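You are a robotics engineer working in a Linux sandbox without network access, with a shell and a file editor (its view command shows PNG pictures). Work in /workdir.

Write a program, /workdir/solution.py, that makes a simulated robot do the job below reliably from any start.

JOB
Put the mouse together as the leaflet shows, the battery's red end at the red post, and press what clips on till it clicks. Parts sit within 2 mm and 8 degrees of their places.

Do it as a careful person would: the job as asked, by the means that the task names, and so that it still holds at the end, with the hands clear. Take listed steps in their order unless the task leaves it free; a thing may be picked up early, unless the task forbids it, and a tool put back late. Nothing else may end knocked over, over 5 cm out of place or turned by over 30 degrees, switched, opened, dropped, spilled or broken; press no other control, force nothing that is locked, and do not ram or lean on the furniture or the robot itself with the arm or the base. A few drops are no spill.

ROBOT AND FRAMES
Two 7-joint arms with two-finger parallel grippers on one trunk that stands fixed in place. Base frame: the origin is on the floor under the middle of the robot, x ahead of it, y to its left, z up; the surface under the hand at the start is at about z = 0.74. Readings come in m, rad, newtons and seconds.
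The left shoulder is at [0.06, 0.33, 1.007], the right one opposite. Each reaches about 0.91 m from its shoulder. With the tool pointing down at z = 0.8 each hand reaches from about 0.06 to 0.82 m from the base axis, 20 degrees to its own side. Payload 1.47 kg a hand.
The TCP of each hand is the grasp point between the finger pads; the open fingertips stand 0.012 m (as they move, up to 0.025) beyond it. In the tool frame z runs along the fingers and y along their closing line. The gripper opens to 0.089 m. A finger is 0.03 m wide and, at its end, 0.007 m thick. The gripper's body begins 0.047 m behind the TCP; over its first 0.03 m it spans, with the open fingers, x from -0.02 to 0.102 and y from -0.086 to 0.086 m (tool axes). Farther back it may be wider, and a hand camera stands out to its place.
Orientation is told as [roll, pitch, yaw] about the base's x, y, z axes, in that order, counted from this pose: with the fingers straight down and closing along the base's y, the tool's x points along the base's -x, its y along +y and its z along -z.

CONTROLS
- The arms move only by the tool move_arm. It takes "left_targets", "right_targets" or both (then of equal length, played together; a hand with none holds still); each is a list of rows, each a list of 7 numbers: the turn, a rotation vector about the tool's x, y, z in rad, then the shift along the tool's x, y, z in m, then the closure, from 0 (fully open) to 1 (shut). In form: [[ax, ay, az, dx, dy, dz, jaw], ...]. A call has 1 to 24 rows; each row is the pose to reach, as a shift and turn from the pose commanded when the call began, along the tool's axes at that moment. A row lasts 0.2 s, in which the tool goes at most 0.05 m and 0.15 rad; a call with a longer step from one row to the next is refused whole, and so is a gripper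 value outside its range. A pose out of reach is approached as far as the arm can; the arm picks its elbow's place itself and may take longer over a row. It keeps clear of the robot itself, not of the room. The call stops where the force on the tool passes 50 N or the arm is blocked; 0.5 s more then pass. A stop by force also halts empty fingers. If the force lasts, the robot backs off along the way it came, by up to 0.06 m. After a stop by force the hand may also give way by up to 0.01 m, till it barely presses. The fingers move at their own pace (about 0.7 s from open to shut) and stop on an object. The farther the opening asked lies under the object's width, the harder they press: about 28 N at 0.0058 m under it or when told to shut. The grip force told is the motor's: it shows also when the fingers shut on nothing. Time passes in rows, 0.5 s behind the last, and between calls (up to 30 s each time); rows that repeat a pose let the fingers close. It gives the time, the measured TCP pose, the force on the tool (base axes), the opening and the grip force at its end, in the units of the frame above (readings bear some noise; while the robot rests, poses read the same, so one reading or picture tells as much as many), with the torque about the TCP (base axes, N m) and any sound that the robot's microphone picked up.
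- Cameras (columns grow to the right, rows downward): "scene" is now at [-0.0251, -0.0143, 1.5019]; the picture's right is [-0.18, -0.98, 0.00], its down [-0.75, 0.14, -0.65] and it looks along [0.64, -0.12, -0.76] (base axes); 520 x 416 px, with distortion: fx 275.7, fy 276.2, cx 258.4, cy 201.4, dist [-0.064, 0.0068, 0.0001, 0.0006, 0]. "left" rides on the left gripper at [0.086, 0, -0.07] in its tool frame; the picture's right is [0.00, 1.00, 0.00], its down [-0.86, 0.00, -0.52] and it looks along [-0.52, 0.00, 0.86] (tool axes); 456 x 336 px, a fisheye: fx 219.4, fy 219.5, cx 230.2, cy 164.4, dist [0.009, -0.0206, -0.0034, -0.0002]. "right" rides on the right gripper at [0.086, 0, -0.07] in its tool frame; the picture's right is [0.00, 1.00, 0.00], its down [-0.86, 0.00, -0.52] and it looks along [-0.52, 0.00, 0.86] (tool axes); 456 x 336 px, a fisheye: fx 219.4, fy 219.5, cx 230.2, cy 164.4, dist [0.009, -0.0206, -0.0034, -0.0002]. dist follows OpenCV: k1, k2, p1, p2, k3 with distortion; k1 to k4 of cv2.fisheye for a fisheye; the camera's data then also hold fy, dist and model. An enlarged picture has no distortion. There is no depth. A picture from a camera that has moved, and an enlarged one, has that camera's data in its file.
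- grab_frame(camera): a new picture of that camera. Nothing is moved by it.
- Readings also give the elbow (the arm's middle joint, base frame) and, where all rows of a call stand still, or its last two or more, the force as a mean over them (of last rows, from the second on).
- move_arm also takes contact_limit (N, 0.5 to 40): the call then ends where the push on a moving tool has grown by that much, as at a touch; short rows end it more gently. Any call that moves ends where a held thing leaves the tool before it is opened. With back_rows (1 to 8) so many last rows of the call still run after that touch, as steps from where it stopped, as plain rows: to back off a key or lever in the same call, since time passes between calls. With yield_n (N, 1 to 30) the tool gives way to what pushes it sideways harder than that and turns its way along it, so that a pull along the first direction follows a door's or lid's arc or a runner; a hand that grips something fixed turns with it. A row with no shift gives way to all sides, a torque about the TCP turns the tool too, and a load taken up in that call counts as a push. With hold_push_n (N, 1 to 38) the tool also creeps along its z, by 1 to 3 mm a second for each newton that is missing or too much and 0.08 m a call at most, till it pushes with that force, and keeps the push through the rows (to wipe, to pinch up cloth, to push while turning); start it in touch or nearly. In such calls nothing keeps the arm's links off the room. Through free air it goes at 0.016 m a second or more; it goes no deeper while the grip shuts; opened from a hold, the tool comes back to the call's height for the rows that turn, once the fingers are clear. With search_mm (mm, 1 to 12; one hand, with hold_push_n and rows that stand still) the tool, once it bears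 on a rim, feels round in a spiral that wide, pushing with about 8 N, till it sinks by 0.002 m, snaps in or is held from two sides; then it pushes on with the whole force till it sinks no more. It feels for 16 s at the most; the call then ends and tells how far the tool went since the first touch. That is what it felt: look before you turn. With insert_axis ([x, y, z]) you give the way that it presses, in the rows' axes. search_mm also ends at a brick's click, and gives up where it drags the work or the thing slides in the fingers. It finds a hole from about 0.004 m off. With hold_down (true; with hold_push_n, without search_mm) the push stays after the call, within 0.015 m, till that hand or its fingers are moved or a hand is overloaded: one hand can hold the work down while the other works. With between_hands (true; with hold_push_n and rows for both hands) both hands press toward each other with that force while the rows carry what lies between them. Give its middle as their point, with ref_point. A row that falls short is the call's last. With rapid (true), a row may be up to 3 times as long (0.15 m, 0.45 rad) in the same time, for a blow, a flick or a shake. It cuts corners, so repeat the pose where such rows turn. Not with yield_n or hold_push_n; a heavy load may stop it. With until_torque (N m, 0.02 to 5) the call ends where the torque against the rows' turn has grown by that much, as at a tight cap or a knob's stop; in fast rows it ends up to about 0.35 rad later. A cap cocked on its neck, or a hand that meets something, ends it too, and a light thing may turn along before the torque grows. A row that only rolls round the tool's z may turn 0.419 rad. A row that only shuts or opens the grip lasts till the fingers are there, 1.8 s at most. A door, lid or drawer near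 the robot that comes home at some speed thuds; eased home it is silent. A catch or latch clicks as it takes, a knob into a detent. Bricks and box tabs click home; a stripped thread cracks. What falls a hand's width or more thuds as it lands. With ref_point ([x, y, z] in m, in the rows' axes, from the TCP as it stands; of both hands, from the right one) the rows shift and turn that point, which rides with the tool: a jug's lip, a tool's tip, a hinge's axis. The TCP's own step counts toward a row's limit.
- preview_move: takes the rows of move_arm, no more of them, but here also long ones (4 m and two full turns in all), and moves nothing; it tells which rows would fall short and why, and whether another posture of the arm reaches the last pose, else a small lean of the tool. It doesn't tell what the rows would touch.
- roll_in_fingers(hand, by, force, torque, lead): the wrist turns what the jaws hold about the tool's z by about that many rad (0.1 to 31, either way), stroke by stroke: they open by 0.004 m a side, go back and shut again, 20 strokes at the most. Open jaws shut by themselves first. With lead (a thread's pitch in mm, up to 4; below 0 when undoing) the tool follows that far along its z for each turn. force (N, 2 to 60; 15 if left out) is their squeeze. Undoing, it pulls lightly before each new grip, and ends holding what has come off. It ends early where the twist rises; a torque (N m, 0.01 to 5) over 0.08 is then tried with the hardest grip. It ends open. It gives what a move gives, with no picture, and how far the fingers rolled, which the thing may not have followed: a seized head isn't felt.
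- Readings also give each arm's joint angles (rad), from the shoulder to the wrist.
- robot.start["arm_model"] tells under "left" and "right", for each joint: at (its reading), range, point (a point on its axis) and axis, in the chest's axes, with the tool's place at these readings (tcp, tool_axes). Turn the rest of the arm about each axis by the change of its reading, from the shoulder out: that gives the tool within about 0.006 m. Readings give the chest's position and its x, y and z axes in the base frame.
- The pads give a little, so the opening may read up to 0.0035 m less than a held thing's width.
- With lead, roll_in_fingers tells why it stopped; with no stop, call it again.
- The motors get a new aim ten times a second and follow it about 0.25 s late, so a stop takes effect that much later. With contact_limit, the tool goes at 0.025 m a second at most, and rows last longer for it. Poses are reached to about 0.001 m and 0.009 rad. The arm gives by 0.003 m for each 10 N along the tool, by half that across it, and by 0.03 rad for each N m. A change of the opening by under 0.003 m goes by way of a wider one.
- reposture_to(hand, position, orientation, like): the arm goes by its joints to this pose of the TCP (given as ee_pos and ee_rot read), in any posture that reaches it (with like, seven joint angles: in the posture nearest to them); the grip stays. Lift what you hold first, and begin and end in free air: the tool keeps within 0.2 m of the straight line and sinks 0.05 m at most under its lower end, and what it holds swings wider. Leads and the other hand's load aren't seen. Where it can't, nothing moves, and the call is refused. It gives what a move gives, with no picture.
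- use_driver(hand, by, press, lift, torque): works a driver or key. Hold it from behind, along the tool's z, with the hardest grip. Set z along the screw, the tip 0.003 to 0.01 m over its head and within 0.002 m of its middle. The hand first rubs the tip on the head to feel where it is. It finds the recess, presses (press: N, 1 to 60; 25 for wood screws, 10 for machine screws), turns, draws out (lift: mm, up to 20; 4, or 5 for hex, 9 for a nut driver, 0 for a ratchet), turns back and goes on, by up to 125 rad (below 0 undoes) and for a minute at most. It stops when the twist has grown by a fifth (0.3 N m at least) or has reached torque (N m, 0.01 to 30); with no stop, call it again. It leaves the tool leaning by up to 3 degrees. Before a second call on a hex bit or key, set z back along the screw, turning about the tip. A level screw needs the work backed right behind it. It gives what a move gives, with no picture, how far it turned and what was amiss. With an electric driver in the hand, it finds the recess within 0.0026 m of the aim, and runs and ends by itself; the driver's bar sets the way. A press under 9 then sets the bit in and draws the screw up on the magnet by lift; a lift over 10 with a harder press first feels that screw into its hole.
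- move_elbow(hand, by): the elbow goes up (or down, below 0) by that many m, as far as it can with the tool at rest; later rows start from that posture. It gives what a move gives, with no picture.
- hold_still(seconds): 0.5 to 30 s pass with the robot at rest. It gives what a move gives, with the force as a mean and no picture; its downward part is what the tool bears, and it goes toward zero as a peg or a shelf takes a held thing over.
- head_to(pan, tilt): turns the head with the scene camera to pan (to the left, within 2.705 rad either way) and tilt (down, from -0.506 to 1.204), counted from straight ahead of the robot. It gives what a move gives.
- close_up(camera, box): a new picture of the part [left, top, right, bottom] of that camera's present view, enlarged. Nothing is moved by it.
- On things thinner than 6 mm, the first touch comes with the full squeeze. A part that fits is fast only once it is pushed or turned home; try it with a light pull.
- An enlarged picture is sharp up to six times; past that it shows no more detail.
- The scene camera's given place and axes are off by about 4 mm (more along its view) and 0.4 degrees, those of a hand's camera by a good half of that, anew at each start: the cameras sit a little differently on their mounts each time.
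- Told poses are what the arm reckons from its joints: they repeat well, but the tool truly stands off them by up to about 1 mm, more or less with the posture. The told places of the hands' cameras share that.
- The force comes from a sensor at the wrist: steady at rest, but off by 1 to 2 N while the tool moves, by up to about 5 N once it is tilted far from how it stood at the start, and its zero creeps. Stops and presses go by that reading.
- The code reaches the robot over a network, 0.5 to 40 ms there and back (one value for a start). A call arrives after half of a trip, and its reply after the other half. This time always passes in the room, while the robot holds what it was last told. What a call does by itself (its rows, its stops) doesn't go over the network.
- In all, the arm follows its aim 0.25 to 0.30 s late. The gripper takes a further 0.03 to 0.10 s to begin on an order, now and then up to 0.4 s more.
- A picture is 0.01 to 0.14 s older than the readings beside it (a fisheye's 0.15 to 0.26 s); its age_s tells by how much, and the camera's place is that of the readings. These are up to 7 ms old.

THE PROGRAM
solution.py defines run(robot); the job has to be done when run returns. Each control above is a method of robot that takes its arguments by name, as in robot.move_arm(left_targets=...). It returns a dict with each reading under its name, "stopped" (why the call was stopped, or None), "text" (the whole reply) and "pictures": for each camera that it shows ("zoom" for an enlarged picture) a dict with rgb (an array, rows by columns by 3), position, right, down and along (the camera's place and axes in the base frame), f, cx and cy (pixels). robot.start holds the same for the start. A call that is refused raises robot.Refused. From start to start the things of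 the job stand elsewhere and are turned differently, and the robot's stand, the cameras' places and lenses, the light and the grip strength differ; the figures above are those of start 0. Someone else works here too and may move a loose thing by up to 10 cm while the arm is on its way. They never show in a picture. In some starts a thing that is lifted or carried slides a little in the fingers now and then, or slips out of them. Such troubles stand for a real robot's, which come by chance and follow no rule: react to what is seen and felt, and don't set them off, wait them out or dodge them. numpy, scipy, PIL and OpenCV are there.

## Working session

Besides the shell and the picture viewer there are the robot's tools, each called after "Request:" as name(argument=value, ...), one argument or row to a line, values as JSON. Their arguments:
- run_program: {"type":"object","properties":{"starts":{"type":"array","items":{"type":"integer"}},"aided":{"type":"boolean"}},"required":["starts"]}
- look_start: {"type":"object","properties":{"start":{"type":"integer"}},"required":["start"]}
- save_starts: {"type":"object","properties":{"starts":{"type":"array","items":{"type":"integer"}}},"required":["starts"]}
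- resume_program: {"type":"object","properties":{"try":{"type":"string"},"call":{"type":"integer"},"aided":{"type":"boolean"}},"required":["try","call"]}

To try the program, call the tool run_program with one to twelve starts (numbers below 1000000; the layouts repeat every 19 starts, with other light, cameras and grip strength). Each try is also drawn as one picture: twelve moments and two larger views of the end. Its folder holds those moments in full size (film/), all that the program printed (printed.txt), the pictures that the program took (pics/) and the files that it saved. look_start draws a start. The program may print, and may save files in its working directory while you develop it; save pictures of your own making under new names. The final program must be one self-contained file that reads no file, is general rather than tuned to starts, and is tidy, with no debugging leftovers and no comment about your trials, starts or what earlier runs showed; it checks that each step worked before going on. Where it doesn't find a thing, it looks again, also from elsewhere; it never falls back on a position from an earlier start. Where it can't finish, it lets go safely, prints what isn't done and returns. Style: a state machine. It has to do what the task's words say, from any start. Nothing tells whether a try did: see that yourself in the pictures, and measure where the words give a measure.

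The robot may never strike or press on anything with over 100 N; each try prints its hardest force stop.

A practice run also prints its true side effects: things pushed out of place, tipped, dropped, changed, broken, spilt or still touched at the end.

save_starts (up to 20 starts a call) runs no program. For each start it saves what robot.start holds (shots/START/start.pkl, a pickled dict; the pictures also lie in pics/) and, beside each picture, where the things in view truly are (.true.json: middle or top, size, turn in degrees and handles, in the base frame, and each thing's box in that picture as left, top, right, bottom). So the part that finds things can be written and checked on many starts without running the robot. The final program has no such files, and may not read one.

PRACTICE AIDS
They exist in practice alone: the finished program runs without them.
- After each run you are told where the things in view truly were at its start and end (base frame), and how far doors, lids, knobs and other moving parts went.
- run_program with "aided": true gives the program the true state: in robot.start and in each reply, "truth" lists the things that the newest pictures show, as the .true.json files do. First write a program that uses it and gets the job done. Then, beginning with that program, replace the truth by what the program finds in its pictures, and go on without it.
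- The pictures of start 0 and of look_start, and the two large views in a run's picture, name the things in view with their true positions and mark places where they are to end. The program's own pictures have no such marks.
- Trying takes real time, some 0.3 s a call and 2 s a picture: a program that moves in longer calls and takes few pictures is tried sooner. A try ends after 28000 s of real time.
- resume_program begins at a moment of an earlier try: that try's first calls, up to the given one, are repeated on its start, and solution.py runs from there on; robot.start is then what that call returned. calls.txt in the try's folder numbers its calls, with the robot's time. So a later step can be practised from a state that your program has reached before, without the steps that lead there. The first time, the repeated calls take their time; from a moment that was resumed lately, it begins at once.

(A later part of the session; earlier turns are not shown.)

```bash
cd /workdir && cat src/c_arm.py src/h_hands.py
```

```text
# ---------------------------------------------------------------- arms

FULL_OPENING = 88.7
PARKING = (370., 400., 1000.)
MOUNT = frame(rot(EY * -31.14 * DEG) @ rot(EZ * 90 * DEG), (85.67, 0, -70.29))
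FINGERS_DOWN = np.diag([1., -1., -1.])
WRIST_BEHIND, WRIST_OFFSET, STRETCH = 247., 76., 648.
EASY_JOINTS = [-3, -3, -3, -3, -2, 0.3, -2.75], [3, 3, 3, 3, 2, 3, 2.75]
PAD_HALF, PAD_SETBACK, PAD_LENGTH = 15., 2., 36.
FINGER = Mesh([prism(oblong(14.8, 19, y=-19.8, corner=2.7), -2.1, 0, pose=ON_EDGE),
               prism(oblong(16, 20.65, y=-20.35, corner=3.3), -7.1, -2.1, pose=ON_EDGE),
               block(-7.5, 7.5, 7.1, 14.3, -60, -10, UNSEEN)])


class Failure(Exception):
    """A step did not work; the state machine decides what to do about it."""


def tip_of(opening):
    """How far the fingertips stand beyond the TCP."""
    return np.sqrt(55 ** 2 - (opening / 2 - 9) ** 2) - 29.7


def both_sides(boxes):
    """Boxes given as (half length in x, from y, to y, from z, to z) and their mirror images, as pairs of corners."""
    return np.array([[(-x, min(side * y0, side * y1), z0), (x, max(side * y0, side * y1), z1)]
                     for x, y0, y1, z0, z1 in boxes for side in (1, -1)])


def finger_boxes(narrow, wide):
    """The room that the fingers' plates and ribs take while they move between two openings."""
    tip, inner, outer = tip_of(np.clip(18, narrow, wide)), narrow / 2, wide / 2
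    return both_sides([(15, inner, outer + 7.1, tip - 42, tip), (15.7, inner + 2, outer + 7.1, tip - 42, tip - 0.7),
                       (7.5, inner + 7, outer + 13.3, tip - 60, tip - 7.7)])


def finger_corners(opening):
    """The points of the fingers that touch a floor first."""
    plate = oblong(15.7, 20, y=-20, corner=3.3)[:10]
    layers = [(plate, 2.1), (plate, 7.1), (oblong(14.3, 0, y=-1.5)[:2], 0), (oblong(7.5, 0, y=-7.7)[:2], 13.3)]
    return np.array([(x, side * (opening / 2 + y), tip_of(opening) + z) for outline, y in layers for x, z in outline for side in (1, -1)])


def hand_boxes(opening):
    """The room that the links, the body, the camera and the wrist take."""
    tip, half = tip_of(opening), opening / 2
    links = both_sides([(9, half, half + 24, tip - 60, tip - 36), (9, half, half + 38, tip - 70, tip - 47)])
    knuckles = 60 + 0.31 * opening
    return np.concatenate([links, [[(-10, -knuckles, -100), (10, knuckles, -36 - 0.2 * opening)],
                                   [(-25, -52, -100), (25, 52, -47)], [(-38, -52, -150), (38, 52, -100)],
                                   [(-56, -16, -118), (0, 16, -80)], [(70, -16, -100), (108, 16, -62)],
                                   [(0, -16, -130), (90, 16, -85)], [(-40, -40, -290), (40, 40, -150)]]])


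def corners_of(boxes):
    return np.concatenate([np.where(choice, boxes[:, 0], boxes[:, 1]) for choice in itertools.product((0, 1), repeat=3)])


def finger_poses(tool, opening):
    return [tool @ turn(EZ, side) @ shift(0, opening / 2, tip_of(opening)) for side in (0, np.pi)]


def tool_axes(heading, lean=(0, 0, 0)):
    """Fingers down with the camera toward the heading, then leant by a rotation vector."""
    return rot(lean) @ rot(EZ * heading) @ FINGERS_DOWN


class Rig:
    """The robot's controls, its latest readings and how many clips it has heard to close and not to open again."""

    def __init__(self, robot):
        self.robot, self.readings, self.clicks = robot, dict(robot.start), 0
        self.arms = [Arm(self, 'left'), Arm(self, 'right')]

    def call(self, control, **arguments):
        try:
            reply = getattr(self.robot, control)(**arguments)
        except self.robot.Refused as refusal:
            raise Failure(f'{control} was refused: {refusal}')
        self.readings.update(reply)
        heard = str(reply.get('heard'))
        self.clicks += heard.count('snap') + heard.count('click') - heard.count('pop')
        return reply


class Arm:
    """One arm: its kinematics, its moves and its gripper."""

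    def __init__(self, rig, side):
        self.rig, self.side, self.sign = rig, side, 1 if side == 'left' else -1
        start = rig.readings
        model, chest = start['arm_model'][side], np.array(start['chest axes']).T
        chest = frame(chest, 1000 * np.array(start['chest position']))
        self.zero, self.limits = np.array(model['at']), np.array(model['range'])
        self.pivots = apply(chest, 1000 * np.array(model['point']))
        self.axes = unit(np.array(model['axis']) @ chest[:3, :3].T)
        tool = Rotation.from_matrix(np.array(model['tool_axes']).T).as_matrix()
        self.tool = chest @ frame(tool, 1000 * np.array(model['tcp']))
        self.shoulder = apply(chest, (60, 330 * self.sign, 0))
        self.lens = start['pictures'][side]
        self.mount, self.bias = MOUNT, np.zeros(3)
        self.aim, self.jaw = self.pose, self.opening

    def reading(self, name):
        return np.array(self.rig.readings[f'{self.side}_{name}'], float)

    @property
    def pose(self):
        axes = Rotation.from_euler('xyz', self.reading('ee_rot')).as_matrix() @ np.diag([-1., 1., -1.])
        return frame(axes, 1000 * self.reading('ee_pos') + self.bias)

    @property
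    def opening(self):
        return 1000 * float(self.reading('opening'))

    @property
    def force(self):
        return self.reading('ft_force')

    def forward(self, joints):
        """For rows of joint angles: the tool's axes and place, and a point on each joint's axis with its direction."""
        turned, place, pivots, axes = np.tile(np.eye(3), (len(joints), 1, 1)), np.zeros((len(joints), 3)), [], []
        for pivot, axis, angle in zip(self.pivots, self.axes, (joints - self.zero).T):
            pivots.append(turned @ pivot + place)
            axes.append(turned @ axis)
            turned = turned @ Rotation.from_rotvec(np.outer(angle, axis)).as_matrix()
            place = pivots[-1] - turned @ pivot
        return turned @ self.tool[:3, :3], turned @ self.tool[:3, 3] + place, np.stack(pivots, 1), np.stack(axes, 1)

    def attitude(self, pose):
        """The tool's lean, and its spin counted from where the camera faces away from the shoulder."""
        lean = turn_between(-EZ, pose[:3, 2])
        x = rot(-lean) @ pose[:3, 0]
        return lean, wrap(np.arctan2(x[1], x[0]) - self.bearing(pose[:3, 3] - WRIST_BEHIND * pose[:3, 2]))

    def bearing(self, point):
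        return np.arctan2(point[1] - self.shoulder[1], point[0] - self.shoulder[0])

    def posed(self, position, lean, spin):
        wrist = position + WRIST_BEHIND * rot(lean) @ EZ
        return frame(tool_axes(self.bearing(wrist) + spin, lean), position)

    def slack(self, pose):
        """How much farther the arm could stretch at this pose."""
        span = pose[:3, 3] - WRIST_BEHIND * pose[:3, 2] - self.shoulder
        along = span @ pose[:3, 2]
        return STRETCH - np.hypot(along, np.sqrt(max(span @ span - along ** 2, 0)) - WRIST_OFFSET)

    def solve(self, poses):
        """Joint angles of the natural, elbow-up posture at each pose, and whether the arm can take it beside the parked one."""
        poses = np.reshape(poses, (-1, 4, 4))
        joints = np.array([[-self.sign * self.bearing(pose[:3, 3] - WRIST_BEHIND * pose[:3, 2]), 0.4, 0, 1.6, 0, 1.2,
                            self.sign * self.attitude(pose)[1]] for pose in poses]).reshape(-1, 7)
        busy, solved = np.array([self.slack(pose) > 2 for pose in poses], bool), np.zeros(len(poses), bool)
        for _ in range(40):
            if not busy.any():
                break
            turned, place, pivots, axes = self.forward(joints[busy])
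            twist = Rotation.from_matrix(poses[busy, :3, :3] @ turned.transpose(0, 2, 1)).as_rotvec()
            miss = np.c_[poses[busy, :3, 3] - place, 250 * twist]
            columns = np.concatenate([np.cross(axes, place[:, None] - pivots), 250 * axes], 2)
            change = (columns @ np.linalg.solve(columns.transpose(0, 2, 1) @ columns + 60 * np.eye(6), miss[..., None]))[..., 0]
            joints[busy] += change * 0.4 / np.maximum(np.abs(change).max(1, keepdims=True), 0.4)
            solved[busy] = np.linalg.norm(miss, axis=1) < 1
            busy &= ~solved
        low, high = np.maximum(self.limits[:, 0] + 0.2, EASY_JOINTS[0]), np.minimum(self.limits[:, 1] - 0.2, EASY_JOINTS[1])
        parked = np.multiply(PARKING, (1, -self.sign, 1))
        apart = [np.linalg.norm((poses[:, :3, 3] - back * poses[:, :3, 2] - parked)[:, :2], axis=1) for back in (0, WRIST_BEHIND)]
        return joints, solved & ((joints > low) & (joints < high)).all(1) & (np.min(apart, 0) > 230)

    def within_reach(self, pose, slack=10):
        """The pose, drawn toward the shoulder as far as is needed to reach it."""
        while self.slack(pose) < slack:
            pose = moved(pose, 3 * unit((self.shoulder - pose[:3, 3]) * [1, 1, 0]))
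        return pose

    def boxes(self, pose, opening):
        """The boxes that hold the hand and the last joint but one, in the tool's frame."""
        toward = WRIST_OFFSET * unit(apply(inverse(pose), self.shoulder + 250 * EZ)[:2])
        joint = np.array([*toward, -WRIST_BEHIND])
        return np.concatenate([finger_boxes(opening, opening), hand_boxes(opening), [[joint - 48, joint + 48]]])

    def run(self, poses, stride=40., rest=0, **options):
        """Go through the poses in straight rows; the reason if the arm was stopped, else None."""
        rows, previous = [], self.aim
        for pose in poses:
            count = max(np.linalg.norm(pose[:3, 3] - previous[:3, 3]) / stride,
                        angle_of(inverse(previous) @ pose) / (0.13 * min(stride / 20, 1)), 1)
            rows += [blend(previous, pose, share) for share in np.linspace(0, 1, int(np.ceil(count)) + 1)[1:]]
            previous = pose
        rows += [previous] * rest
        closure = float(np.clip(1 - self.jaw / FULL_OPENING, 0, 1))
        for first in range(0, len(rows), 24):
            batch = rows[first:first + 24]
            steps = [inverse(self.aim) @ pose for pose in batch]
            targets = [[*map(float, rotvec(step)), *map(float, step[:3, 3] / 1000), closure] for step in steps]
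            reply = self.rig.call('move_arm', **{f'{self.side}_targets': targets}, **options)
            self.aim = frame(rot(rotvec(batch[-1])), batch[-1][:3, 3])
            short = np.linalg.norm(self.aim[:3, 3] - self.pose[:3, 3]) > 6 + 0.4 * np.linalg.norm(self.force)
            if reply['stopped'] or short:
                self.aim = self.pose
                return reply['stopped'] or 'the arm fell short'
        if rest and not options:
            self.aim = blend(self.aim, self.pose, 0.5)  # what is commanded is not told, so it is gauged from the readings
        return None

    def go(self, *poses, **options):
        reason = self.run(poses, **options)
        if reason:
            raise Failure(f'{self.side} arm: {reason}')

    def way(self, start, goal, spin=None):
        """Poses from start to goal that turn the wrist the way round which its last joint allows."""
        (lean0, spin0), (lean1, spin1) = self.attitude(start), self.attitude(goal)
        spin0 = spin0 if spin is None else spin + wrap(spin0 - spin)
        count = 1 + int(max(np.linalg.norm(goal[:3, 3] - start[:3, 3]) / 36,
                            (abs(spin1 - spin0) + np.linalg.norm(lean1 - lean0)) / 0.11))
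        return [self.posed(start[:3, 3] + k * (goal[:3, 3] - start[:3, 3]), lean0 + k * (lean1 - lean0),
                           spin0 + k * (spin1 - spin0)) for k in np.arange(1, count + 1) / count]

    @property
    def spin(self):
        return self.sign * self.reading('joint angles')[6]

    def raise_elbow(self):
        """The arm leaves its elbow wherever it has drifted; it belongs up, where it is clear of the room."""
        natural = self.forward(self.solve(self.aim)[0])[2][0, 3]
        for _ in range(4):
            off = np.linalg.norm(1000 * self.reading('elbow') - natural)
            if off > 30:
                self.rig.call('move_elbow', hand=self.side, by=0.3)
            if np.linalg.norm(1000 * self.reading('elbow') - natural) > off - 8:
                return

    def glide(self, poses, rest=0):
        """Follows a long way through free air, with the elbow kept up."""
        self.raise_elbow()
        for stretch in np.array_split(poses, 1 + len(poses) // 8):
            self.go(*stretch)
            self.raise_elbow()
        if rest:
            self.go(self.aim, rest=rest - 1)

    def set_jaw(self, opening, rest=1):
        self.jaw = min(opening, FULL_OPENING)
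        self.go(self.aim, rest=rest)

    def settle(self, pose, axes=np.eye(3), within=0.3):
        """Goes to a pose; the joints move in steps, so the aim is varied until the reading is near along the axes."""
        for k, dither in enumerate(all_round(6)):
            if np.linalg.norm(axes @ (self.pose[:3, 3] - pose[:3, 3])) < within + 0.08 * k:
                return
            self.go(moved(pose, 0.3 * dither * (k > 0)), stride=15, rest=2)


# ---------------------------------------------------------------- taking and placing

GIVE = 0.5  # of the arm, in millimetres to the newton

Load = collections.namedtuple('Load', 'arm part held width source')


class Hands:
    """Takes parts, carries them, lets them go and presses on them."""

    def __init__(self, rig, pilot, eyes):
        self.rig, self.pilot, self.eyes = rig, pilot, eyes
        self.load, self.missed = None, []  # what is held, and the widths of the pinches that failed since the last that held

    @property
    def holding(self):
        load = self.load
        return load is not None and (load.width + load.arm.jaw) / 2 < load.arm.opening < load.width + 2.5

    def sight(self, arm, thing, pose, play, axes=np.eye(3), point=None, half=None):
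        """Corrects a pose that is nearly known by one picture from where the hand is."""
        kind, screens = thing.kind, self.pilot.world.screens(thing)
        point = apply(pose, kind.mesh.centre) if point is None else point
        view = self.eyes.hand_view(arm, point, half or kind.mesh.radius + 10)
        near, far = (judge(kind, fit(kind.mesh, pose, [view], play, reaches, screens, kind.paints, axes), [view], screens)
                     for reaches in ((6, 4, 3, 3), (20, 14, 10, 6, 4, 3, 3)))
        return far if far.score > near.score + 0.3 else near

    def take(self, part, transfer):
        arm, kind, world = transfer.arm, part.kind, self.pilot.world
        goal = transfer.source @ transfer.held
        standoff = max(tip_of(transfer.width) - apply(inverse(transfer.held), kind.mesh.hull)[:, 2].min(), 5) + 3
        arm.jaw = transfer.width + 2 * transfer.gaps[0]
        self.pilot.travel(arm, arm.within_reach(moved(goal @ shift(z=-standoff - HOVER / 2), HOVER / 2 * EZ), 4), rest=5)
        seen = self.sight(arm, part, transfer.source, (1, 1, 0.2, 0.003, 0.003, 0.03))
        if seen.score < -1:
            raise Failure(f'the {kind.name} is not where it was seen')
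        part.pose, goal = seen.pose, seen.pose @ transfer.held
        arm.go(goal @ shift(z=-standoff - 2), stride=8, rest=2)
        for _ in range(3):
            if not arm.run([goal], stride=2.5, rest=1, contact_limit=4.) or (inverse(arm.pose) @ goal)[2, 3] < 1.5:
                break
            arm.go(arm.aim @ shift(z=-3), rest=2)
        else:
            raise Failure(f'the fingers met something on their way to the {kind.name}')
        corners = apply(goal, finger_corners(transfer.width))
        if (corners[:, 2] - world.floor(corners)).min() < 0.9:
            arm.run([moved(goal, -2.5 * EZ)], stride=0.6, contact_limit=2.)
        else:
            arm.settle(goal, within=0.45)
        arm.jaw = max(transfer.width - kind.squeeze, 0)
        stopped = arm.run([arm.aim], rest=2)
        if stopped or not transfer.width - 1.2 - 0.35 * kind.squeeze < arm.opening < transfer.width + 1.5:
            self.missed.append(transfer.width)
            raise Failure(f'the fingers shut to {arm.opening:.1f} mm on the {kind.name}, not to {transfer.width:.1f} mm')
        self.missed.clear()
        part.absent.clear()
        slip = (inverse(goal) @ arm.pose)[:3, 3]
        self.load, part.pose = Load(arm, part, transfer.held @ shift(slip[0], 0, slip[2]), arm.opening, part.pose), None
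        arm.go(moved(arm.aim, 8 * EZ), stride=4)
        arm.go(arm.within_reach(moved(arm.aim, HOVER * EZ), 4), stride=15)

    def hover(self, target, entry):
        arm, part, held = self.load[:3]
        hull = apply(inverse(held), part.kind.mesh.hull)
        self.pilot.travel(arm, arm.within_reach(moved(target @ held, (entry + HOVER) * EZ), 4), [(hull.min(0), hull.max(0))], 5)
        if not self.holding:
            raise Failure(f'the {part.kind.name} has slipped out of the fingers')

    def carry(self, target, site):
        """Brings the load over its target and looks at both; the target as it then appears."""
        arm, part, held = self.load[:3]
        self.hover(target, site.entry)
        seen = self.sight(arm, part, arm.pose @ inverse(held), (0.4, 0.2, 0.6, 0.01, 0.05, 0.01), arm.pose[:3, :3])
        self.load = self.load._replace(held=inverse(seen.pose) @ arm.pose)
        if angle_of(inverse(held) @ self.load.held) > 15 * DEG:
            raise Failure(f'the {part.kind.name} has turned in the fingers')
        if site.support is None:
            return target
        part.pose = seen.pose
        support = self.sight(arm, site.support, site.support.pose, (0.7, 0.7, 0.2, 1e-3, 1e-3, 0.004),
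                             point=apply(target, part.kind.mesh.centre), half=40)
        part.pose = None
        return support.pose @ inverse(site.support.pose) @ target

    def lower(self, target, site, lift):
        """Lowers the load on to a target that is so far above its rest, feeling for the way in; how high it stays."""
        arm, _, held = self.load[:3]
        goal, aside, clicks = target @ held, 0.15 * site.aside, self.rig.clicks
        arm.go(moved(goal, (20 if site.aside.any() else max(site.entry - lift, 0) + 3) * EZ + site.aside), stride=8, rest=2)
        free = arm.force
        if site.aside.any():
            arm.run([moved(goal, 2.5 * EZ + site.aside), moved(goal, 2.5 * EZ + aside)], stride=1.5, contact_limit=3.)
            if arm.pose[2, 3] > goal[2, 3] + site.entry:
                return arm.pose[2, 3] - goal[2, 3]
        for k in range(7):
            arm.run([moved(goal, aside - 0.8 * (lift < 0.5) * EZ)], stride=1, rest=2, contact_limit=4. + min(k, 3))
            left, push = arm.pose[2, 3] - goal[2, 3], arm.force - free
            entered = left + lift < site.entry - 1.5
            if left < 0.9 or not self.holding or self.rig.clicks != clicks or entered and (k or not site.snug):
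                break
            if np.linalg.norm(push[:2]) > max(0.3 * push[2], 1.2):
                aside = aside + 0.5 * unit(push * [1, 1, 0])
            elif not entered:
                aside = rot(EZ * 2.4 * k) @ EX * (0.6 + 0.15 * k)
                arm.go(moved(goal, aside + (left + 1.5) * EZ), rest=1)
        return left

    def push(self, arm, bottom, forces):
        """Pushes down toward a height, each time harder, until something clicks."""
        clicks, start = self.rig.clicks, arm.aim
        for force in forces:
            if self.rig.clicks == clicks:
                arm.run([moved(start, (bottom - start[2, 3] - GIVE * force) * EZ)], stride=1, contact_limit=float(force))

    def release(self, gap):
        """Takes the push off the load, opens the fingers a little and draws them back."""
        arm, part, held, width, _ = self.load
        part.pose, self.load = arm.pose @ inverse(held), None
        arm.go(arm.pose, rest=1)
        arm.set_jaw(width + 0.5 + 2 * gap, rest=3)
        self.withdraw(arm)

    @staticmethod
    def withdraw(arm):
        """Draws a hand back along its fingers or, where the arm cannot do that, upward."""
        clear = arm.within_reach(moved(arm.aim @ shift(z=-HOVER), HOVER / 2 * EZ), 4)
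        if arm.run([arm.aim @ shift(z=-10)], stride=4) or arm.run([clear], stride=12):
            arm.go(arm.within_reach(moved(arm.aim, HOVER * EZ), 30), stride=8)

    def put_back(self):
        """Returns the load to where it was taken from."""
        arm, source = self.load.arm, self.load.source
        arm.go(arm.within_reach(moved(arm.aim, 15 * EZ), 4), stride=4)
        self.hover(source, 0)
        arm.go(moved(source @ self.load.held, 10 * EZ), stride=8)
        arm.run([source @ self.load.held], stride=1, rest=1, contact_limit=3.)
        self.release(1.5)

    def shove(self, part, shove):
        """Pushes a part along the floor with shut fingers."""
        arm, way = shove.arm, unit(shove.sweep)
        arm.jaw = 0
        self.pilot.travel(arm, moved(shove.start, HOVER * EZ), rest=2)
        arm.go(moved(shove.start, 12 * EZ), stride=8, rest=2)
        arm.run([moved(shove.start, -0.7 * EZ)], stride=2, rest=1, contact_limit=3.)
        arm.run([moved(arm.aim, shove.sweep + 2 * way)], stride=2, rest=2, contact_limit=8.)
        part.pose = shove.outcome
        arm.go(moved(arm.aim, 3 * EZ - way), arm.within_reach(moved(arm.aim, HOVER * EZ - way), 4), stride=8)

    def clear(self, arm, clipped):
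        """Gets a hand free after a step has failed; what is clipped on already is let go where it is."""
        self.rig.call('hold_still', seconds=1.)
        if self.holding:
            return self.release(1.) if clipped else self.put_back()
        if self.load:
            part, fallen = self.load.part, arm.pose @ inverse(self.load.held)
            part.pose, self.load = moved(fallen, -self.pilot.world.gap_under(part.kind, fallen) * EZ), None
        arm.aim = arm.pose
        if arm.opening > arm.jaw + 1:
            arm.set_jaw(arm.opening + 4, rest=3)
        if arm.pose[2, 3] < self.pilot.world.station[2, 3] + CRUISE:
            self.withdraw(arm)

    def press(self, part, seat, spot, forces):
        """Presses a part into its seat with shut fingers, whose tips are to be over the spot's frame, unless it is covered."""
        def height(tool, kind, pose):
            return clear_behind(apply(inverse(tool) @ pose, kind.cloud), finger_boxes(0, 0), -tool[2, :3])

        options = []
        for arm, heading, lean in itertools.product(self.rig.arms, (0, np.pi), (0, 8, 16, 24)):
            leaning = rot(lean * DEG * np.cross(unit((spot[:3, 3] - arm.shoulder) * [1, 1, 0]), EZ))
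            tool = frame(leaning @ spot[:3, :3] @ tool_axes(heading), spot[:3, 3]) @ shift(z=-tip_of(0))
            goal = moved(tool, height(tool, part.kind, seat) * EZ)
            cost = Planner.reach_costs(arm, [goal])[0] + lean / 8 + 0.5 * (arm is not self.pilot.out)
            if np.isfinite(cost) and all(height(goal, thing.kind, thing.pose) < 2 for thing in self.pilot.world.mouse):
                options.append((cost, arm, goal))
        if options:
            _, arm, goal = min(options, key=lambda option: option[0])
            arm.jaw = 0
            self.pilot.travel(arm, arm.within_reach(moved(goal, HOVER * EZ), 4), rest=2)
            arm.go(moved(goal, (max(height(goal, part.kind, part.pose), 0) + 3) * EZ), stride=10, rest=2)
            self.push(arm, goal[2, 3] - 1, forces)
            self.withdraw(arm)
```

```bash
cd /workdir && cat src/i_job.py src/j_run.py src/g_planner.py
```

```text
# ---------------------------------------------------------------- the job

CLIP_FORCES = 5, 9, 14, 20
TILES = [(x, y, 0) for y in (-150, 40) for x in (0, 210, -210)]  # places on the mat from which all of it can be seen


class Step:
    """One part to go in.

    The seat is given in the frame of the base, or of the part that it goes on.  The part starts into its seat at the
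    entry height, till where it keeps so far behind, and it may be let go at one of the lifts above the seat.  The spot
    on the base is where fingers can press it.
    """

    def __init__(self, kind, seat, entry, spot, lifts=(0,), behind=0., on=None, clips=False):
        self.part, self.seat, self.entry, self.spot = Thing(kind), seat, entry, spot
        self.lifts, self.behind, self.on, self.clips, self.repeats = lifts, behind, on, clips, 0

    def support(self, world):
        return self.on.part if self.on else world.base

    def place(self, world):
        return self.support(world).pose @ self.seat

    def site(self, world):
        seat = self.place(world)
        arrivals = [(moved(seat, lift * EZ), 0.15 * lift) for lift in self.lifts]
        return Site(arrivals, (), seat, self.support(world), self.entry, -self.behind * seat[:3, 0], snug=True)


def leaflet_steps():
    across = turn(EZ, 90 * DEG)
    lens = Step(LENS, shift(17, 0, 4), 5, shift(24))
    board = Step(CIRCUIT_BOARD, shift(29.1, 0, 9), 10, shift(39.1) @ across)
    return [Step(RECEIVER, shift(-29, 14, 4), 5, shift(-29, 18)),
            Step(BATTERY, shift(-21.5, 0, 11), 12, shift(-21.5), lifts=range(6), clips=True),
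            *(Step(WEIGHT, shift(-5, side * 17, 12.5), 5, shift(-5, side * 20)) for side in (1, -1)), lens, board,
            *(Step(SWITCH, shift(3.95, side * 13.03, 1.6), 3, shift(36, side * 16.5), on=board, clips=True) for side in (1, -1)),
            Step(WHEEL, shift(10, 0, 13), 5, shift(39.1), lifts=(0, 1), on=board),
            Step(BUTTON, shift(0, 0, 6.6), 7, shift(10), on=lens, clips=True),
            *(Step(cover, shift(z=4), 8.5, shift(21.6, side * 27.4) @ across, lifts=(4, 5, 6), clips=True)
              for cover, side in ((PINK_COVER, 1), (GREY_COVER, -1))),
            Step(PALM_SHELL, shift(z=4), 5, shift(-18) @ across, behind=2.2, clips=True)]


class Assembly:
    """The state machine: each state is a method that returns the next state."""

    TRIES, PLANS = 24, 32  # the most failures and plans for one part

    def __init__(self, robot):
        self.rig = Rig(robot)
        self.pilot = Pilot(self.rig)
        self.eyes = Eyes(self.rig, self.pilot)
        self.scout, self.hands = Scout(self.rig, self.pilot, self.eyes), Hands(self.rig, self.pilot, self.eyes)
        self.steps = leaflet_steps()
        self.world = self.planner = self.step = self.site = self.transfer = self.target = None
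        self.tally, self.tried, self.unheard = collections.Counter(), [], 0

    @property
    def part(self):
        return self.step.part

    @property
    def clips_done(self):
        return [step for step in self.steps if step.clips and step.part.seated]

    @property
    def clipped(self):
        return self.step is not None and self.step.clips and self.rig.clicks > len(self.clips_done)

    def run(self, state=None):
        state = state or self.get_ready
        while state:
            try:
                state = state()
            except Exception as failure:  # whatever went wrong, the hands must still be brought clear
                print(f'{state.__name__}: {failure}')
                self.tally['failures'] += 1
                state = self.recover if self.tally['failures'] < self.TRIES else self.give_up

    def get_ready(self):
        self.pilot.start()
        view = self.scout.find_station()
        self.world = self.scout.world
        self.world.parts, self.planner = [step.part for step in self.steps], Planner(self.world, self.rig.arms)
        self.scout.survey(self.world.parts, view)
        return self.calibrate

    def calibrate(self):
        for arm in sorted(self.rig.arms, key=lambda arm: np.linalg.norm(self.world.base.middle - arm.shoulder)):
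            if arm not in self.eyes.calibrated:
                self.eyes.calibrate(arm)
        return self.next_step

    def next_step(self):
        self.step = None
        if self.rig.clicks < len(self.clips_done):
            return self.clip_again
        self.rig.clicks = len(self.clips_done)
        self.step = next((step for step in self.steps if not step.part.seated), None)
        if self.step is None:
            return self.finish
        for record in (self.tally, self.tried, self.hands.missed):
            record.clear()
        return self.check if self.step.repeats else self.locate

    def clip_again(self):
        due = len(self.clips_done)
        try:
            for step in self.clips_done[::-1]:
                if self.rig.clicks < due:
                    self.hands.press(step.part, step.part.pose, self.world.base.pose @ step.spot, CLIP_FORCES)
        finally:
            self.unheard += max(due - self.rig.clicks, 0)
            self.rig.clicks = due
        return self.next_step

    def find(self):
        world, part, turn_now = self.world, self.part, self.tally['searches'] % 4
        self.tally['searches'] += 1
        if turn_now in (0, 2):
            self.pilot.park()
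            loose = [other for other in world.parts if not other.seated] if turn_now else [part]
            self.scout.survey(loose, self.scout.overview(world.station, ROAM))
        elif turn_now == 1:
            self.scout.look_round(part, [world.base.middle], 85, self.step.place(world))
        else:
            self.scout.look_round(part, apply(world.station, TILES), 130, self.step.place(world))
            del part.absent[:-1]
        if part.pose is None:
            raise Failure(f'the {part.kind.name} is not to be seen')
        return self.locate

    def locate(self):
        part = self.part
        if part.pose is None:
            return self.find
        if not self.scout.locate(part):
            part.pose = None
            raise Failure(f'the {part.kind.name} is not where it was thought to be')
        if self.pressable(part.pose):
            return self.check
        for other in self.world.neighbours(part, 35):
            if not self.scout.locate(other):
                other.pose = None
        return self.plan

    def plan(self):
        def cost(transfer):
            repeats = sum(1 + (other.arm is transfer.arm) for other in self.tried
                          if abs(other.width - transfer.width) < 0.01 and other.held[:3, 2] @ transfer.held[:3, 2] > 0.99)
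            return transfer.cost + 0.6 * repeats + 3 * sum(abs(width - transfer.width) < 1.5 for width in self.hands.missed)

        self.tally['plans'] += 1
        if self.tally['plans'] > self.PLANS:
            return self.give_up
        self.site = self.step.site(self.world)
        transfers = self.planner.transfers(self.part, [self.site]) if self.tally['grabs'] < 3 else []
        if not transfers:
            return self.shove
        self.transfer = min(transfers, key=cost)
        self.target = self.transfer.target
        self.tried.append(self.transfer)
        return self.take

    def shove(self):
        """Pushes the part to where it is easier to grip or, where that does not help, pushes away what hems it in."""
        shoves = self.tally['shoves']
        self.tally['shoves'], self.tally['grabs'] = shoves + 1, 0
        parts = collections.deque([self.part, *(other for other in self.world.neighbours(self.part, 30) if other.kind not in ON_STANDS)])
        parts.rotate(-(shoves // 3))
        for part in parts:
            shove = self.planner.shove(part, (shoves + self.tally['failures']) // 2 if part is self.part else 0)
            if shove is not None:
                self.hands.shove(part, shove)
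                return self.locate
        raise Failure(f'the {self.part.kind.name} can neither be gripped nor pushed where it lies')

    def take(self):
        self.tally['grabs'] += 1
        self.hands.take(self.part, self.transfer)
        self.tally['grabs'] = self.tally['looks'] = self.tally['presses'] = 0
        return self.carry

    def carry(self):
        self.tally['looks'] += 1
        self.target = self.hands.carry(self.target, self.transfer.site)
        return self.place

    def place(self):
        arm, site = self.transfer.arm, self.transfer.site
        lift = self.transfer.target[2, 3] - site.rest[2, 3]
        left = self.hands.lower(self.target, site, lift)
        if not self.hands.holding:
            raise Failure(f'the {self.part.kind.name} has slipped out of the fingers')
        if not self.clipped and left > 1.6 and left + lift > site.entry - 1.5:
            if self.tally['looks'] > 2:
                raise Failure(f'the {self.part.kind.name} stays {left:.1f} mm above its place')
            arm.go(moved(arm.aim, 10 * EZ), stride=4)
            return self.carry
        if site is self.site and self.step.clips and lift < 0.5 and not self.clipped:
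            self.hands.push(arm, arm.pose[2, 3] - left - 0.5, CLIP_FORCES[:2])
        self.hands.release(self.transfer.gaps[1])
        return self.check if site is self.site else self.locate

    def misfit(self, pose):
        """How far the middle of the part is from its seat at this pose, and by what angle it is turned."""
        kind, seat = self.part.kind, self.step.place(self.world)
        return apply(pose, kind.mesh.centre) - apply(seat, kind.mesh.centre), kind.apart(pose, seat)[1]

    def pressable(self, pose):
        offset, angle = self.misfit(pose)
        return np.linalg.norm(offset[:2]) < 3 and offset[2] < self.step.entry + 1 and angle < 15 * DEG and self.tally['presses'] < 3

    def check(self):
        step, part = self.step, self.part
        seen, presses = self.scout.inspect(part, step.place(self.world)), self.tally['presses']
        offset, angle = self.misfit(part.pose)
        sits = seen and np.linalg.norm(np.maximum(offset, [-np.inf, -np.inf, 0])) < 1.4 + 0.2 * presses and angle < 6 * DEG
        if self.clipped or sits and (not step.clips or presses > 1):
            part.pose, part.seated = step.place(self.world), True
            return self.review
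        if self.pressable(part.pose) and (seen or not presses):
            return self.press
        self.tally['presses'] = 3
        raise Failure(f'the {part.kind.name} does not sit in its seat')

    def review(self):
        """Takes up again the steps whose parts do not clip on and have left their seats since."""
        for step in self.steps:
            if step.part.seated and not step.clips and step is not self.step and step.repeats < 2 and self.scout.astray(step.part):
                print(f'review: the {step.part.kind.name} has left its seat')
                step.part.seated, step.repeats = False, step.repeats + 1
        return self.next_step

    def press(self):
        step = self.step
        self.tally['presses'] += 1
        self.hands.press(step.part, step.place(self.world), self.world.base.pose @ step.spot, CLIP_FORCES if step.clips else (6,))
        return self.check

    def recover(self):
        if self.planner is None:
            return self.get_ready
        if self.pilot.out:
            self.hands.clear(self.pilot.out, self.clipped)
        if len(self.eyes.calibrated) < 2:
            return self.calibrate
        return self.next_step if self.step is None else self.check if self.clipped else self.locate

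    def give_up(self):
        try:
            if self.pilot.out:
                self.hands.clear(self.pilot.out, self.clipped)
                self.pilot.park()
        except Exception as failure:
            print(f'give_up: {failure}')
        left = ', '.join(step.part.kind.name for step in self.steps if not step.part.seated)
        print(f'Not done; still to go in: {left}.' if left else 'Not done: all parts are in, but a hand could not be parked.')

    def finish(self):
        self.pilot.park()
        print(f'Not done: all parts are in, but {self.unheard} did not click.' if self.unheard else 'The mouse is put together.')


def run(robot):
    Assembly(robot).run()


# ---------------------------------------------------------------- planning the grips

OFFSETS = np.arange(-22., 22.5)  # of the fingers, sideways from the middle of what they pinch
DEPTHS = np.arange(0, 13, 0.5)  # of the fingers, beyond the least that holds
LEAST_OVERLAP = 1.7
# Room kept round the fingers, how far each stands off the part while open, and what it costs to have no more.
MARGINS = ((2.5, 3., 0.), (1.6, 2., 0.3), (1., 1.4, 0.8), (0.6, 1., 1.6), (0.25, 0.7, 3.), (-0.3, 0.5, 6.))
HAND_MARGIN = 4.
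HOVER = 30.
MAT_ROWS = np.arange(-135, 61, 10)
TRANSFER_COST = 3.
STEEPEST_LEAN = 76 * DEG

Grip = collections.namedtuple('Grip', 'pose width costs')
Stance = collections.namedtuple('Stance', 'site pose grip costs margins reach')
Transfer = collections.namedtuple('Transfer', 'arm held width source target site gaps cost')
Shove = collections.namedtuple('Shove', 'arm start sweep outcome')


class Site:
    """A place for a part: the poses in which it can be let go there and is taken again, each with a cost.

    The site is on a support.  A part starts into it at the entry height over its pose at rest; till then it keeps aside.
    """

    def __init__(self, arrivals=(), departures=(), rest=None, support=None, entry=5., aside=np.zeros(3), snug=False):
        self.arrivals, self.departures, self.rest = arrivals, departures, rest
        self.support, self.entry, self.aside, self.snug = support, entry, aside, snug


def depth_limits(points, boxes, margin):
    """For each offset, how far the boxes can go along z before a point comes within the margin of them."""
    limits = np.full(len(OFFSETS), np.inf)
    x, y, z = points.T
    for low, high in boxes:
        middle, half = (low[0] + high[0]) / 2, (high[0] - low[0]) / 2 + margin
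        near = (y > low[1] - margin) & (y < high[1] + margin) & (z < high[2] + margin + DEPTHS[-1])
        near &= np.abs(x - middle) < half + OFFSETS[-1]
        if near.any():
            lowest = np.full(2001, np.inf)
            np.minimum.at(lowest, np.round((x[near] - middle) * 10).astype(int) + 1000, z[near])
            lowest = minimum_filter1d(lowest, 2 * int(half * 10) + 1)
            limits = np.minimum(limits, lowest[(OFFSETS * 10).astype(int) + 1000] - high[2] - margin)
    return limits


def clear_behind(points, boxes, way):
    """How far back against a way some boxes must be for all the points to lie ahead of them."""
    crossings = np.sort((boxes[:, None] - points[:, None]) / np.where(np.abs(way) < 1e-9, 1e-9, way), axis=2)
    entry, leave = crossings[:, :, 0].max(2), crossings[:, :, 1].min(2)
    return leave[entry < leave].max(initial=-np.inf)


@functools.cache
def grips_of(kind):
    """For each way to pinch a part and each direction to come from: what each offset and depth of the fingers costs."""
< truncated lines 329-346 >
... = apply(inverse(pose), kind.cloud), hand_boxes(width)
        beside = np.concatenate([finger_boxes(width, width + 6), boxes[:4]])
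        limits = np.minimum(depth_limits(own[np.abs(own[:, 1]) > width / 2 + 0.8], beside, 0.7), depth_limits(own, boxes[4:], 3))
        costs[(overlap < LEAST_OVERLAP - 0.01) | (DEPTHS > limits[:, None])] = np.inf
        if np.isfinite(costs).any():
            grips.append(Grip(pose, width, costs))
    return grips


class Planner:
    """Finds the cheapest chain of transfers that brings a part from where it lies to a site."""

    def __init__(self, world, arms):
        self.world, self.arms = world, arms

    def floor_limits(self, tool, corners):
        """For each offset, how far some corners can go along the tool before they are on the mat or the table."""
        corners = apply(tool, corners)
        corners = corners[np.argsort(corners[:, 2])[:40]] + OFFSETS[:, None, None] * tool[:3, 0]
        to_mat = (self.world.station[2, 3] - corners[..., 2:]) / tool[2, 2]
        return ((self.world.floor(corners + to_mat * tool[:3, 2]) - corners[..., 2]) / tool[2, 2]).min(1)

    def clearance_costs(self, tool, grip, points):
        """What each offset and depth costs among the points, and which of the margins it leaves."""
        costs, margins = np.full(grip.costs.shape, np.inf), np.zeros(grip.costs.shape, int)
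        over_floor = (DEPTHS - self.floor_limits(tool, finger_corners(grip.width))[:, None]) * tool[2, 2]
        allowed = np.isfinite(grip.costs) & (over_floor > -0.6)
        if allowed.any():
            local, boxes = apply(inverse(tool), points), hand_boxes(grip.width + 4)
            limits = np.minimum(depth_limits(local, boxes, HAND_MARGIN),
                                self.floor_limits(tool, corners_of(boxes)) + HAND_MARGIN / tool[2, 2])
            allowed &= DEPTHS <= limits[:, None]
            local = local[(np.abs(local) < [42, grip.width / 2 + 20, 45]).all(1)]
            for k, (margin, gap, cost) in enumerate(MARGINS):
                if allowed.any():
                    limits = depth_limits(local, finger_boxes(grip.width - 0.6, grip.width + 2 * gap), margin)
                    free = allowed & (DEPTHS <= limits[:, None])
                    costs[free], margins[free] = cost + 0.7 * np.exp(-over_floor[free] / 0.7) - 6 * np.minimum(over_floor[free], 0), k
                    allowed &= ~free
        return costs, margins

    def stances(self, part, site, poses):
        """All the ways in which a hand can have a part in one of these poses, given with their costs."""
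        kind, grips, options = part.kind, grips_of(part.kind), []
        for (pose, cost), same in itertools.product(poses, kind.symmetries):
            pose = kind.levelled(pose) @ same
            for k, grip in enumerate(grips):
                tool = pose @ grip.pose
                if -tool[2, 2] > np.cos(STEEPEST_LEAN) and tool[2, 0] > -0.68 and abs(tool[2, 1]) < 0.55:
                    options.append((pose, cost, k, tool))
        if not options:
            return []
        reach = np.transpose([self.reach_costs(arm, [tool @ shift(z=4) for *_, tool in options]) for arm in self.arms])
        points = self.world.obstacles(apply(poses[0][0], kind.mesh.centre), part, kind.mesh.radius + 42, 330)
        found = []
        for (pose, cost, k, tool), arm_costs in zip(options, reach):
            if np.isfinite(arm_costs).any():
                costs, margins = self.clearance_costs(tool, grips[k], points)
                if np.isfinite(costs).any():
                    lean = np.arccos(min(-tool[2, 2], 1)) / (40 * DEG)
                    found.append(Stance(site, pose, k, costs + cost + 0.6 * lean ** 2 + 3 * abs(tool[2, 1]), margins, arm_costs))
        return found

    @staticmethod
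    def reach_costs(arm, poses):
        joints, reached = arm.solve(poses)
        slack = np.array([arm.slack(pose) for pose in poses])
        strain = 1.5 * np.exp(-np.maximum(slack, 0) / 15) + 0.03 * joints[:, 6] ** 2 + 0.2 * joints[:, 4] ** 2
        return np.where(reached & (slack > 5), strain, np.inf)

    def cheapest(self, kind, departures, arrivals, onward):
        """For each site that a part leaves, its cheapest transfers, where going on from a site costs so much."""
        grips, ends, found = grips_of(kind), collections.defaultdict(list), collections.defaultdict(list)
        for stance in arrivals:
            if stance.site in onward:
                ends[stance.grip].append(stance)
        for k, stances in ends.items():
            for a, arm in enumerate(self.arms):
                totals = np.array([stance.costs + stance.reach[a] + onward[stance.site] for stance in stances])
                which, least = totals.argmin(0), totals.min(0) + grips[k].costs + TRANSFER_COST
                for start in departures.get(k, ()):
                    costs = least + start.costs + start.reach[a]
                    cell = np.unravel_index(costs.argmin(), costs.shape)
                    if np.isfinite(costs[cell]):
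                        end = stances[which[cell]]
                        found[start.site].append(Transfer(
                            arm, grips[k].pose @ shift(OFFSETS[cell[0]], 0, DEPTHS[cell[1]]), grips[k].width, start.pose,
                            end.pose, end.site, [MARGINS[stance.margins[cell]][1] for stance in (start, end)], costs[cell]))
        return {site: sorted(transfers, key=lambda transfer: transfer.cost) for site, transfers in found.items()}

    def transfers(self, part, goals):
        """The first transfers of the chains that take a part to one of the goals, the cheapest chain first."""
        kind, here = part.kind, Site()
        departures, onward = collections.defaultdict(list), {goal: 0. for goal in goals}
        for stance in self.stances(part, here, [(part.pose, 0.)]):
            departures[stance.grip].append(stance)
        if not departures:
            return []
        arrivals = [stance for goal in goals for stance in self.stances(part, goal, goal.arrivals)]
        found = self.cheapest(kind, departures, arrivals, onward)
        least = min(((stance.costs + grips_of(kind)[stance.grip].costs).min() + stance.reach.min() for stance in arrivals), default=0)
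        for rounds, sites in enumerate((self.open_sites, self.rim_sites, self.other_sites), 2):
            if here in found and found[here][0].cost < least + rounds * (TRANSFER_COST + 1.5):
                break
            for site in sites(part):
                stances = self.stances(part, site, site.arrivals)
                arrivals += stances
                for stance in self.stances(part, site, site.departures) if site.departures else stances:
                    departures[stance.grip].append(stance)
            for _ in range(5):
                found = self.cheapest(kind, departures, arrivals, onward)
                onward.update({site: transfers[0].cost for site, transfers in found.items() if site is not here})
        return found.get(here, [])

    def clear_spots(self, part, rows, count):
        """Free places on the mat, on some rows along it, that are handy for both arms."""
        world = self.world
        grid = apply(world.station, list(itertools.product(np.arange(-240, 241, 10), rows, [0])))
        free = cKDTree(np.vstack([apply(thing.pose, thing.kind.sparse) for thing in world.things(part)])).query(grid)[0]
        merit = np.minimum(free, part.kind.mesh.radius + 45) - 0.15 * np.max(
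            [np.linalg.norm(grid - arm.shoulder, axis=1) for arm in self.arms], 0)
        spots = []
        for _ in range(count):
            spots.append(grid[merit.argmax()])
            merit[np.linalg.norm(grid - spots[-1], axis=1) < 100] = -np.inf
        return spots

    def on_mat(self, kind, spot, down, yaw):
        attitude = self.world.station[:3, :3] @ rot(EZ * yaw) @ rot(turn_between(down, -EZ))
        middle = spot - ((kind.mesh.hull - kind.mesh.centre) @ attitude[2]).min() * EZ
        return frame(attitude, middle - attitude @ kind.mesh.centre)

    def fits(self, part, pose):
        """Whether a part in this pose keeps clear of the other things."""
        points = np.vstack([apply(thing.pose, thing.kind.sparse) for thing in self.world.things(part)])
        return part.kind.depth(apply(inverse(pose), points[np.linalg.norm(points - pose[:3, 3], axis=1) < 90])).max(initial=-9) < -4

    def sites_at(self, part, spots, layings):
        kind = part.kind
        for spot, laying in itertools.product(spots, layings):
            for yaw in np.arange(12 // kind.folds_about(laying.down)) * 30 * DEG:
                pose, rest = (self.on_mat(kind, spot, side, yaw) for side in (laying.down, laying.rest))
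                if self.fits(part, pose):
                    yield Site([(pose, laying.cost)], [(rest, 0.)] if laying.cost else (), pose)

    def open_sites(self, part):
        """Sites within the mat at which a part can be set down to be taken again."""
        return self.sites_at(part, self.clear_spots(part, MAT_ROWS, 2), [laying for laying in part.kind.layings if not laying.cost])

    def other_sites(self, part):
        """Such sites with the other sides down that the part can rest on, and those where it topples over."""
        kind, pose, spots = part.kind, part.kind.levelled(part.pose), self.clear_spots(part, MAT_ROWS, 2)
        layings = [Laying(down, down) for down in kind.downs if all(down @ laying.down < 0.99 for laying in kind.layings)]
        if -pose[2, :3] @ kind.side_down(pose) < 0.99:
            layings.append(Laying(-pose[2, :3], kind.side_down(pose), 4.))
        toppling = [laying for laying in kind.layings if laying.cost and laying.rest @ kind.side_down(pose) < 0.5]
        yield from self.sites_at(part, spots, layings)
        yield from self.sites_at(part, [spots[0], *self.clear_spots(part, MAT_ROWS[:1], 2)], toppling)

    def rim_sites(self, part):
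        """Such sites at the mat's near rim."""
        kind, world = part.kind, self.world
        for spot, laying in itertools.product(self.clear_spots(part, [MAT[2] + 5], 3), kind.layings):
            for ledge in laying.ledges:
                rim = np.cross(ledge, laying.down)
                along = rot(turn_between(laying.down, -EZ)) @ rim
                pose = self.on_mat(kind, spot, laying.down, -np.arctan2(along[1], along[0]))
                points = apply(inverse(world.station) @ pose, kind.mesh.hull)
                pose = moved(pose, (MAT[2] + laying.margin - points[points[:, 2] < 1, 1].min()) * world.station[:3, 1])
                if self.fits(part, pose):
                    yield Site([(moved(pose, lift * EZ), 0.5 + 0.7 * lift) for lift in (0, 1, 2)], [(pose, 0.)], pose, world.board)

    def shove(self, part, skip):
        """A push that takes a part to where it is easier to grip, leaving out so many of the best; or None."""
        aims = [self.slid(part, rot(EZ * heading * DEG) @ self.world.station[:3, 0] * length)
                for heading, length in itertools.product(range(0, 360, 30), (14, 28, 50, 80))]
        aims = sorted((aim for aim in aims if aim), key=lambda aim: aim[0])
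        shoves = ((cost + paddle[0], Shove(*paddle[1:], sweep, outcome)) for cost, sweep, outcome in aims
                  if (paddle := self.paddle(part, sweep)))
        shoves = sorted(itertools.islice(shoves, 5), key=lambda entry: entry[0])
        return shoves[skip % len(shoves)][1] if shoves else None

    def slid(self, part, sweep):
        """How poorly a part would lie after sliding by the sweep, the sweep and that pose; None if it cannot slide so."""
        world, kind = self.world, part.kind
        others = world.obstacles(part.middle, part, far=200)
        steps = [moved(part.pose, share * sweep) for share in np.linspace(0, 1, 7)]
        nearness = [kind.depth(apply(inverse(pose), others)).max(initial=-60) for pose in steps]
        sunk = [(world.ground(points) > points[:, 2] + 1).mean() for points in (apply(pose, kind.sparse) for pose in steps)]
        if max(nearness) > max(nearness[0] + 0.5, -4) or max(sunk) > sunk[0] + 0.01:
            return None
        pose = kind.levelled(steps[-1])
        on_rim = np.ptp([world.floor(apply(pose, kind.sparse), grown) for grown in (-5, 5)]) > 0
        if not on_rim:
            pose = twisted(pose, turn_between(pose[:3, :3] @ kind.side_down(pose), -EZ), apply(pose, kind.mesh.centre))
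            pose = moved(pose, -world.gap_under(kind, pose) * EZ)
        costs = [(stance.costs + grips_of(kind)[stance.grip].costs).min() + stance.reach.min()
                 for stance in self.stances(part, None, [(pose, 0.)])]
        ease = np.log(1e-5 + np.exp(-np.array(costs)).sum())
        return 0.02 * np.linalg.norm(sweep) + 0.05 * max(nearness[-1], -50) + 5 * on_rim - ease, sweep, pose

    def paddle(self, part, sweep):
        """The cheapest way for shut fingers to push a part by the sweep: its cost, the arm and its first pose; or None."""
        world, way, cloud = self.world, unit(sweep), apply(part.pose, part.kind.cloud)
        others, fingers = world.obstacles(part.middle, part, 70), finger_boxes(0, 0)
        leans = [np.zeros(3)] + [rot(EZ * k * 45 * DEG) @ way * lean * DEG for k in range(8) for lean in (18, 34, 48)]
        tools = [frame(tool_axes(np.arctan2(way[1], way[0]) + heading * DEG, lean), part.middle)
                 for heading in (0, 60, 90, 120, 180, 240, 270, 300) for lean in leans]
        tools = [tool @ shift(z=-tip_of(0)) for tool in tools]
        awkward = [2 * (1 + tool[2, 2]) + 1.5 * (1 - abs(tool[:3, 1] @ way)) + 2 * abs(tool[2, 0]) for tool in tools]
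        costs = np.array([self.reach_costs(arm, tools) + awkward for arm in self.arms])
        low, high, best = cloud[:, 2].min(), cloud[:, 2].max(), (np.inf,)
        for a, k in zip(*np.unravel_index(np.argsort(costs, axis=None)[:60], costs.shape)):
            arm, corners = self.arms[a], apply(tools[k], finger_corners(0))
            edge = corners[corners[:, 2] < corners[:, 2].min() + 1].mean(0)
            for height in np.linspace(low + 3, high - 0.8, 7):
                cost = costs[a, k] + 3 * ((height - low) / (high - low)) ** 2
                if cost >= best[0]:
                    break
                tool = moved(tools[k], [*(part.middle - edge)[:2], height - corners[:, 2].min()])
                behind = clear_behind(apply(inverse(tool), cloud), fingers, way @ tool[:3, :3])
                start = moved(tool, -(behind + min(2, high - height)) * way) if behind > -np.inf else None
                if start is not None:
                    poses = [moved(start, HOVER * EZ)] + [moved(start, share * (sweep + 2 * way)) for share in np.linspace(0, 1, 5)]
                    if all(arm.slack(pose) > 4 and world.room(pose, arm.boxes(pose, 0), others) > 1 for pose in poses):
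                        best = cost, arm, start
        return best if best[0] < np.inf else None
```

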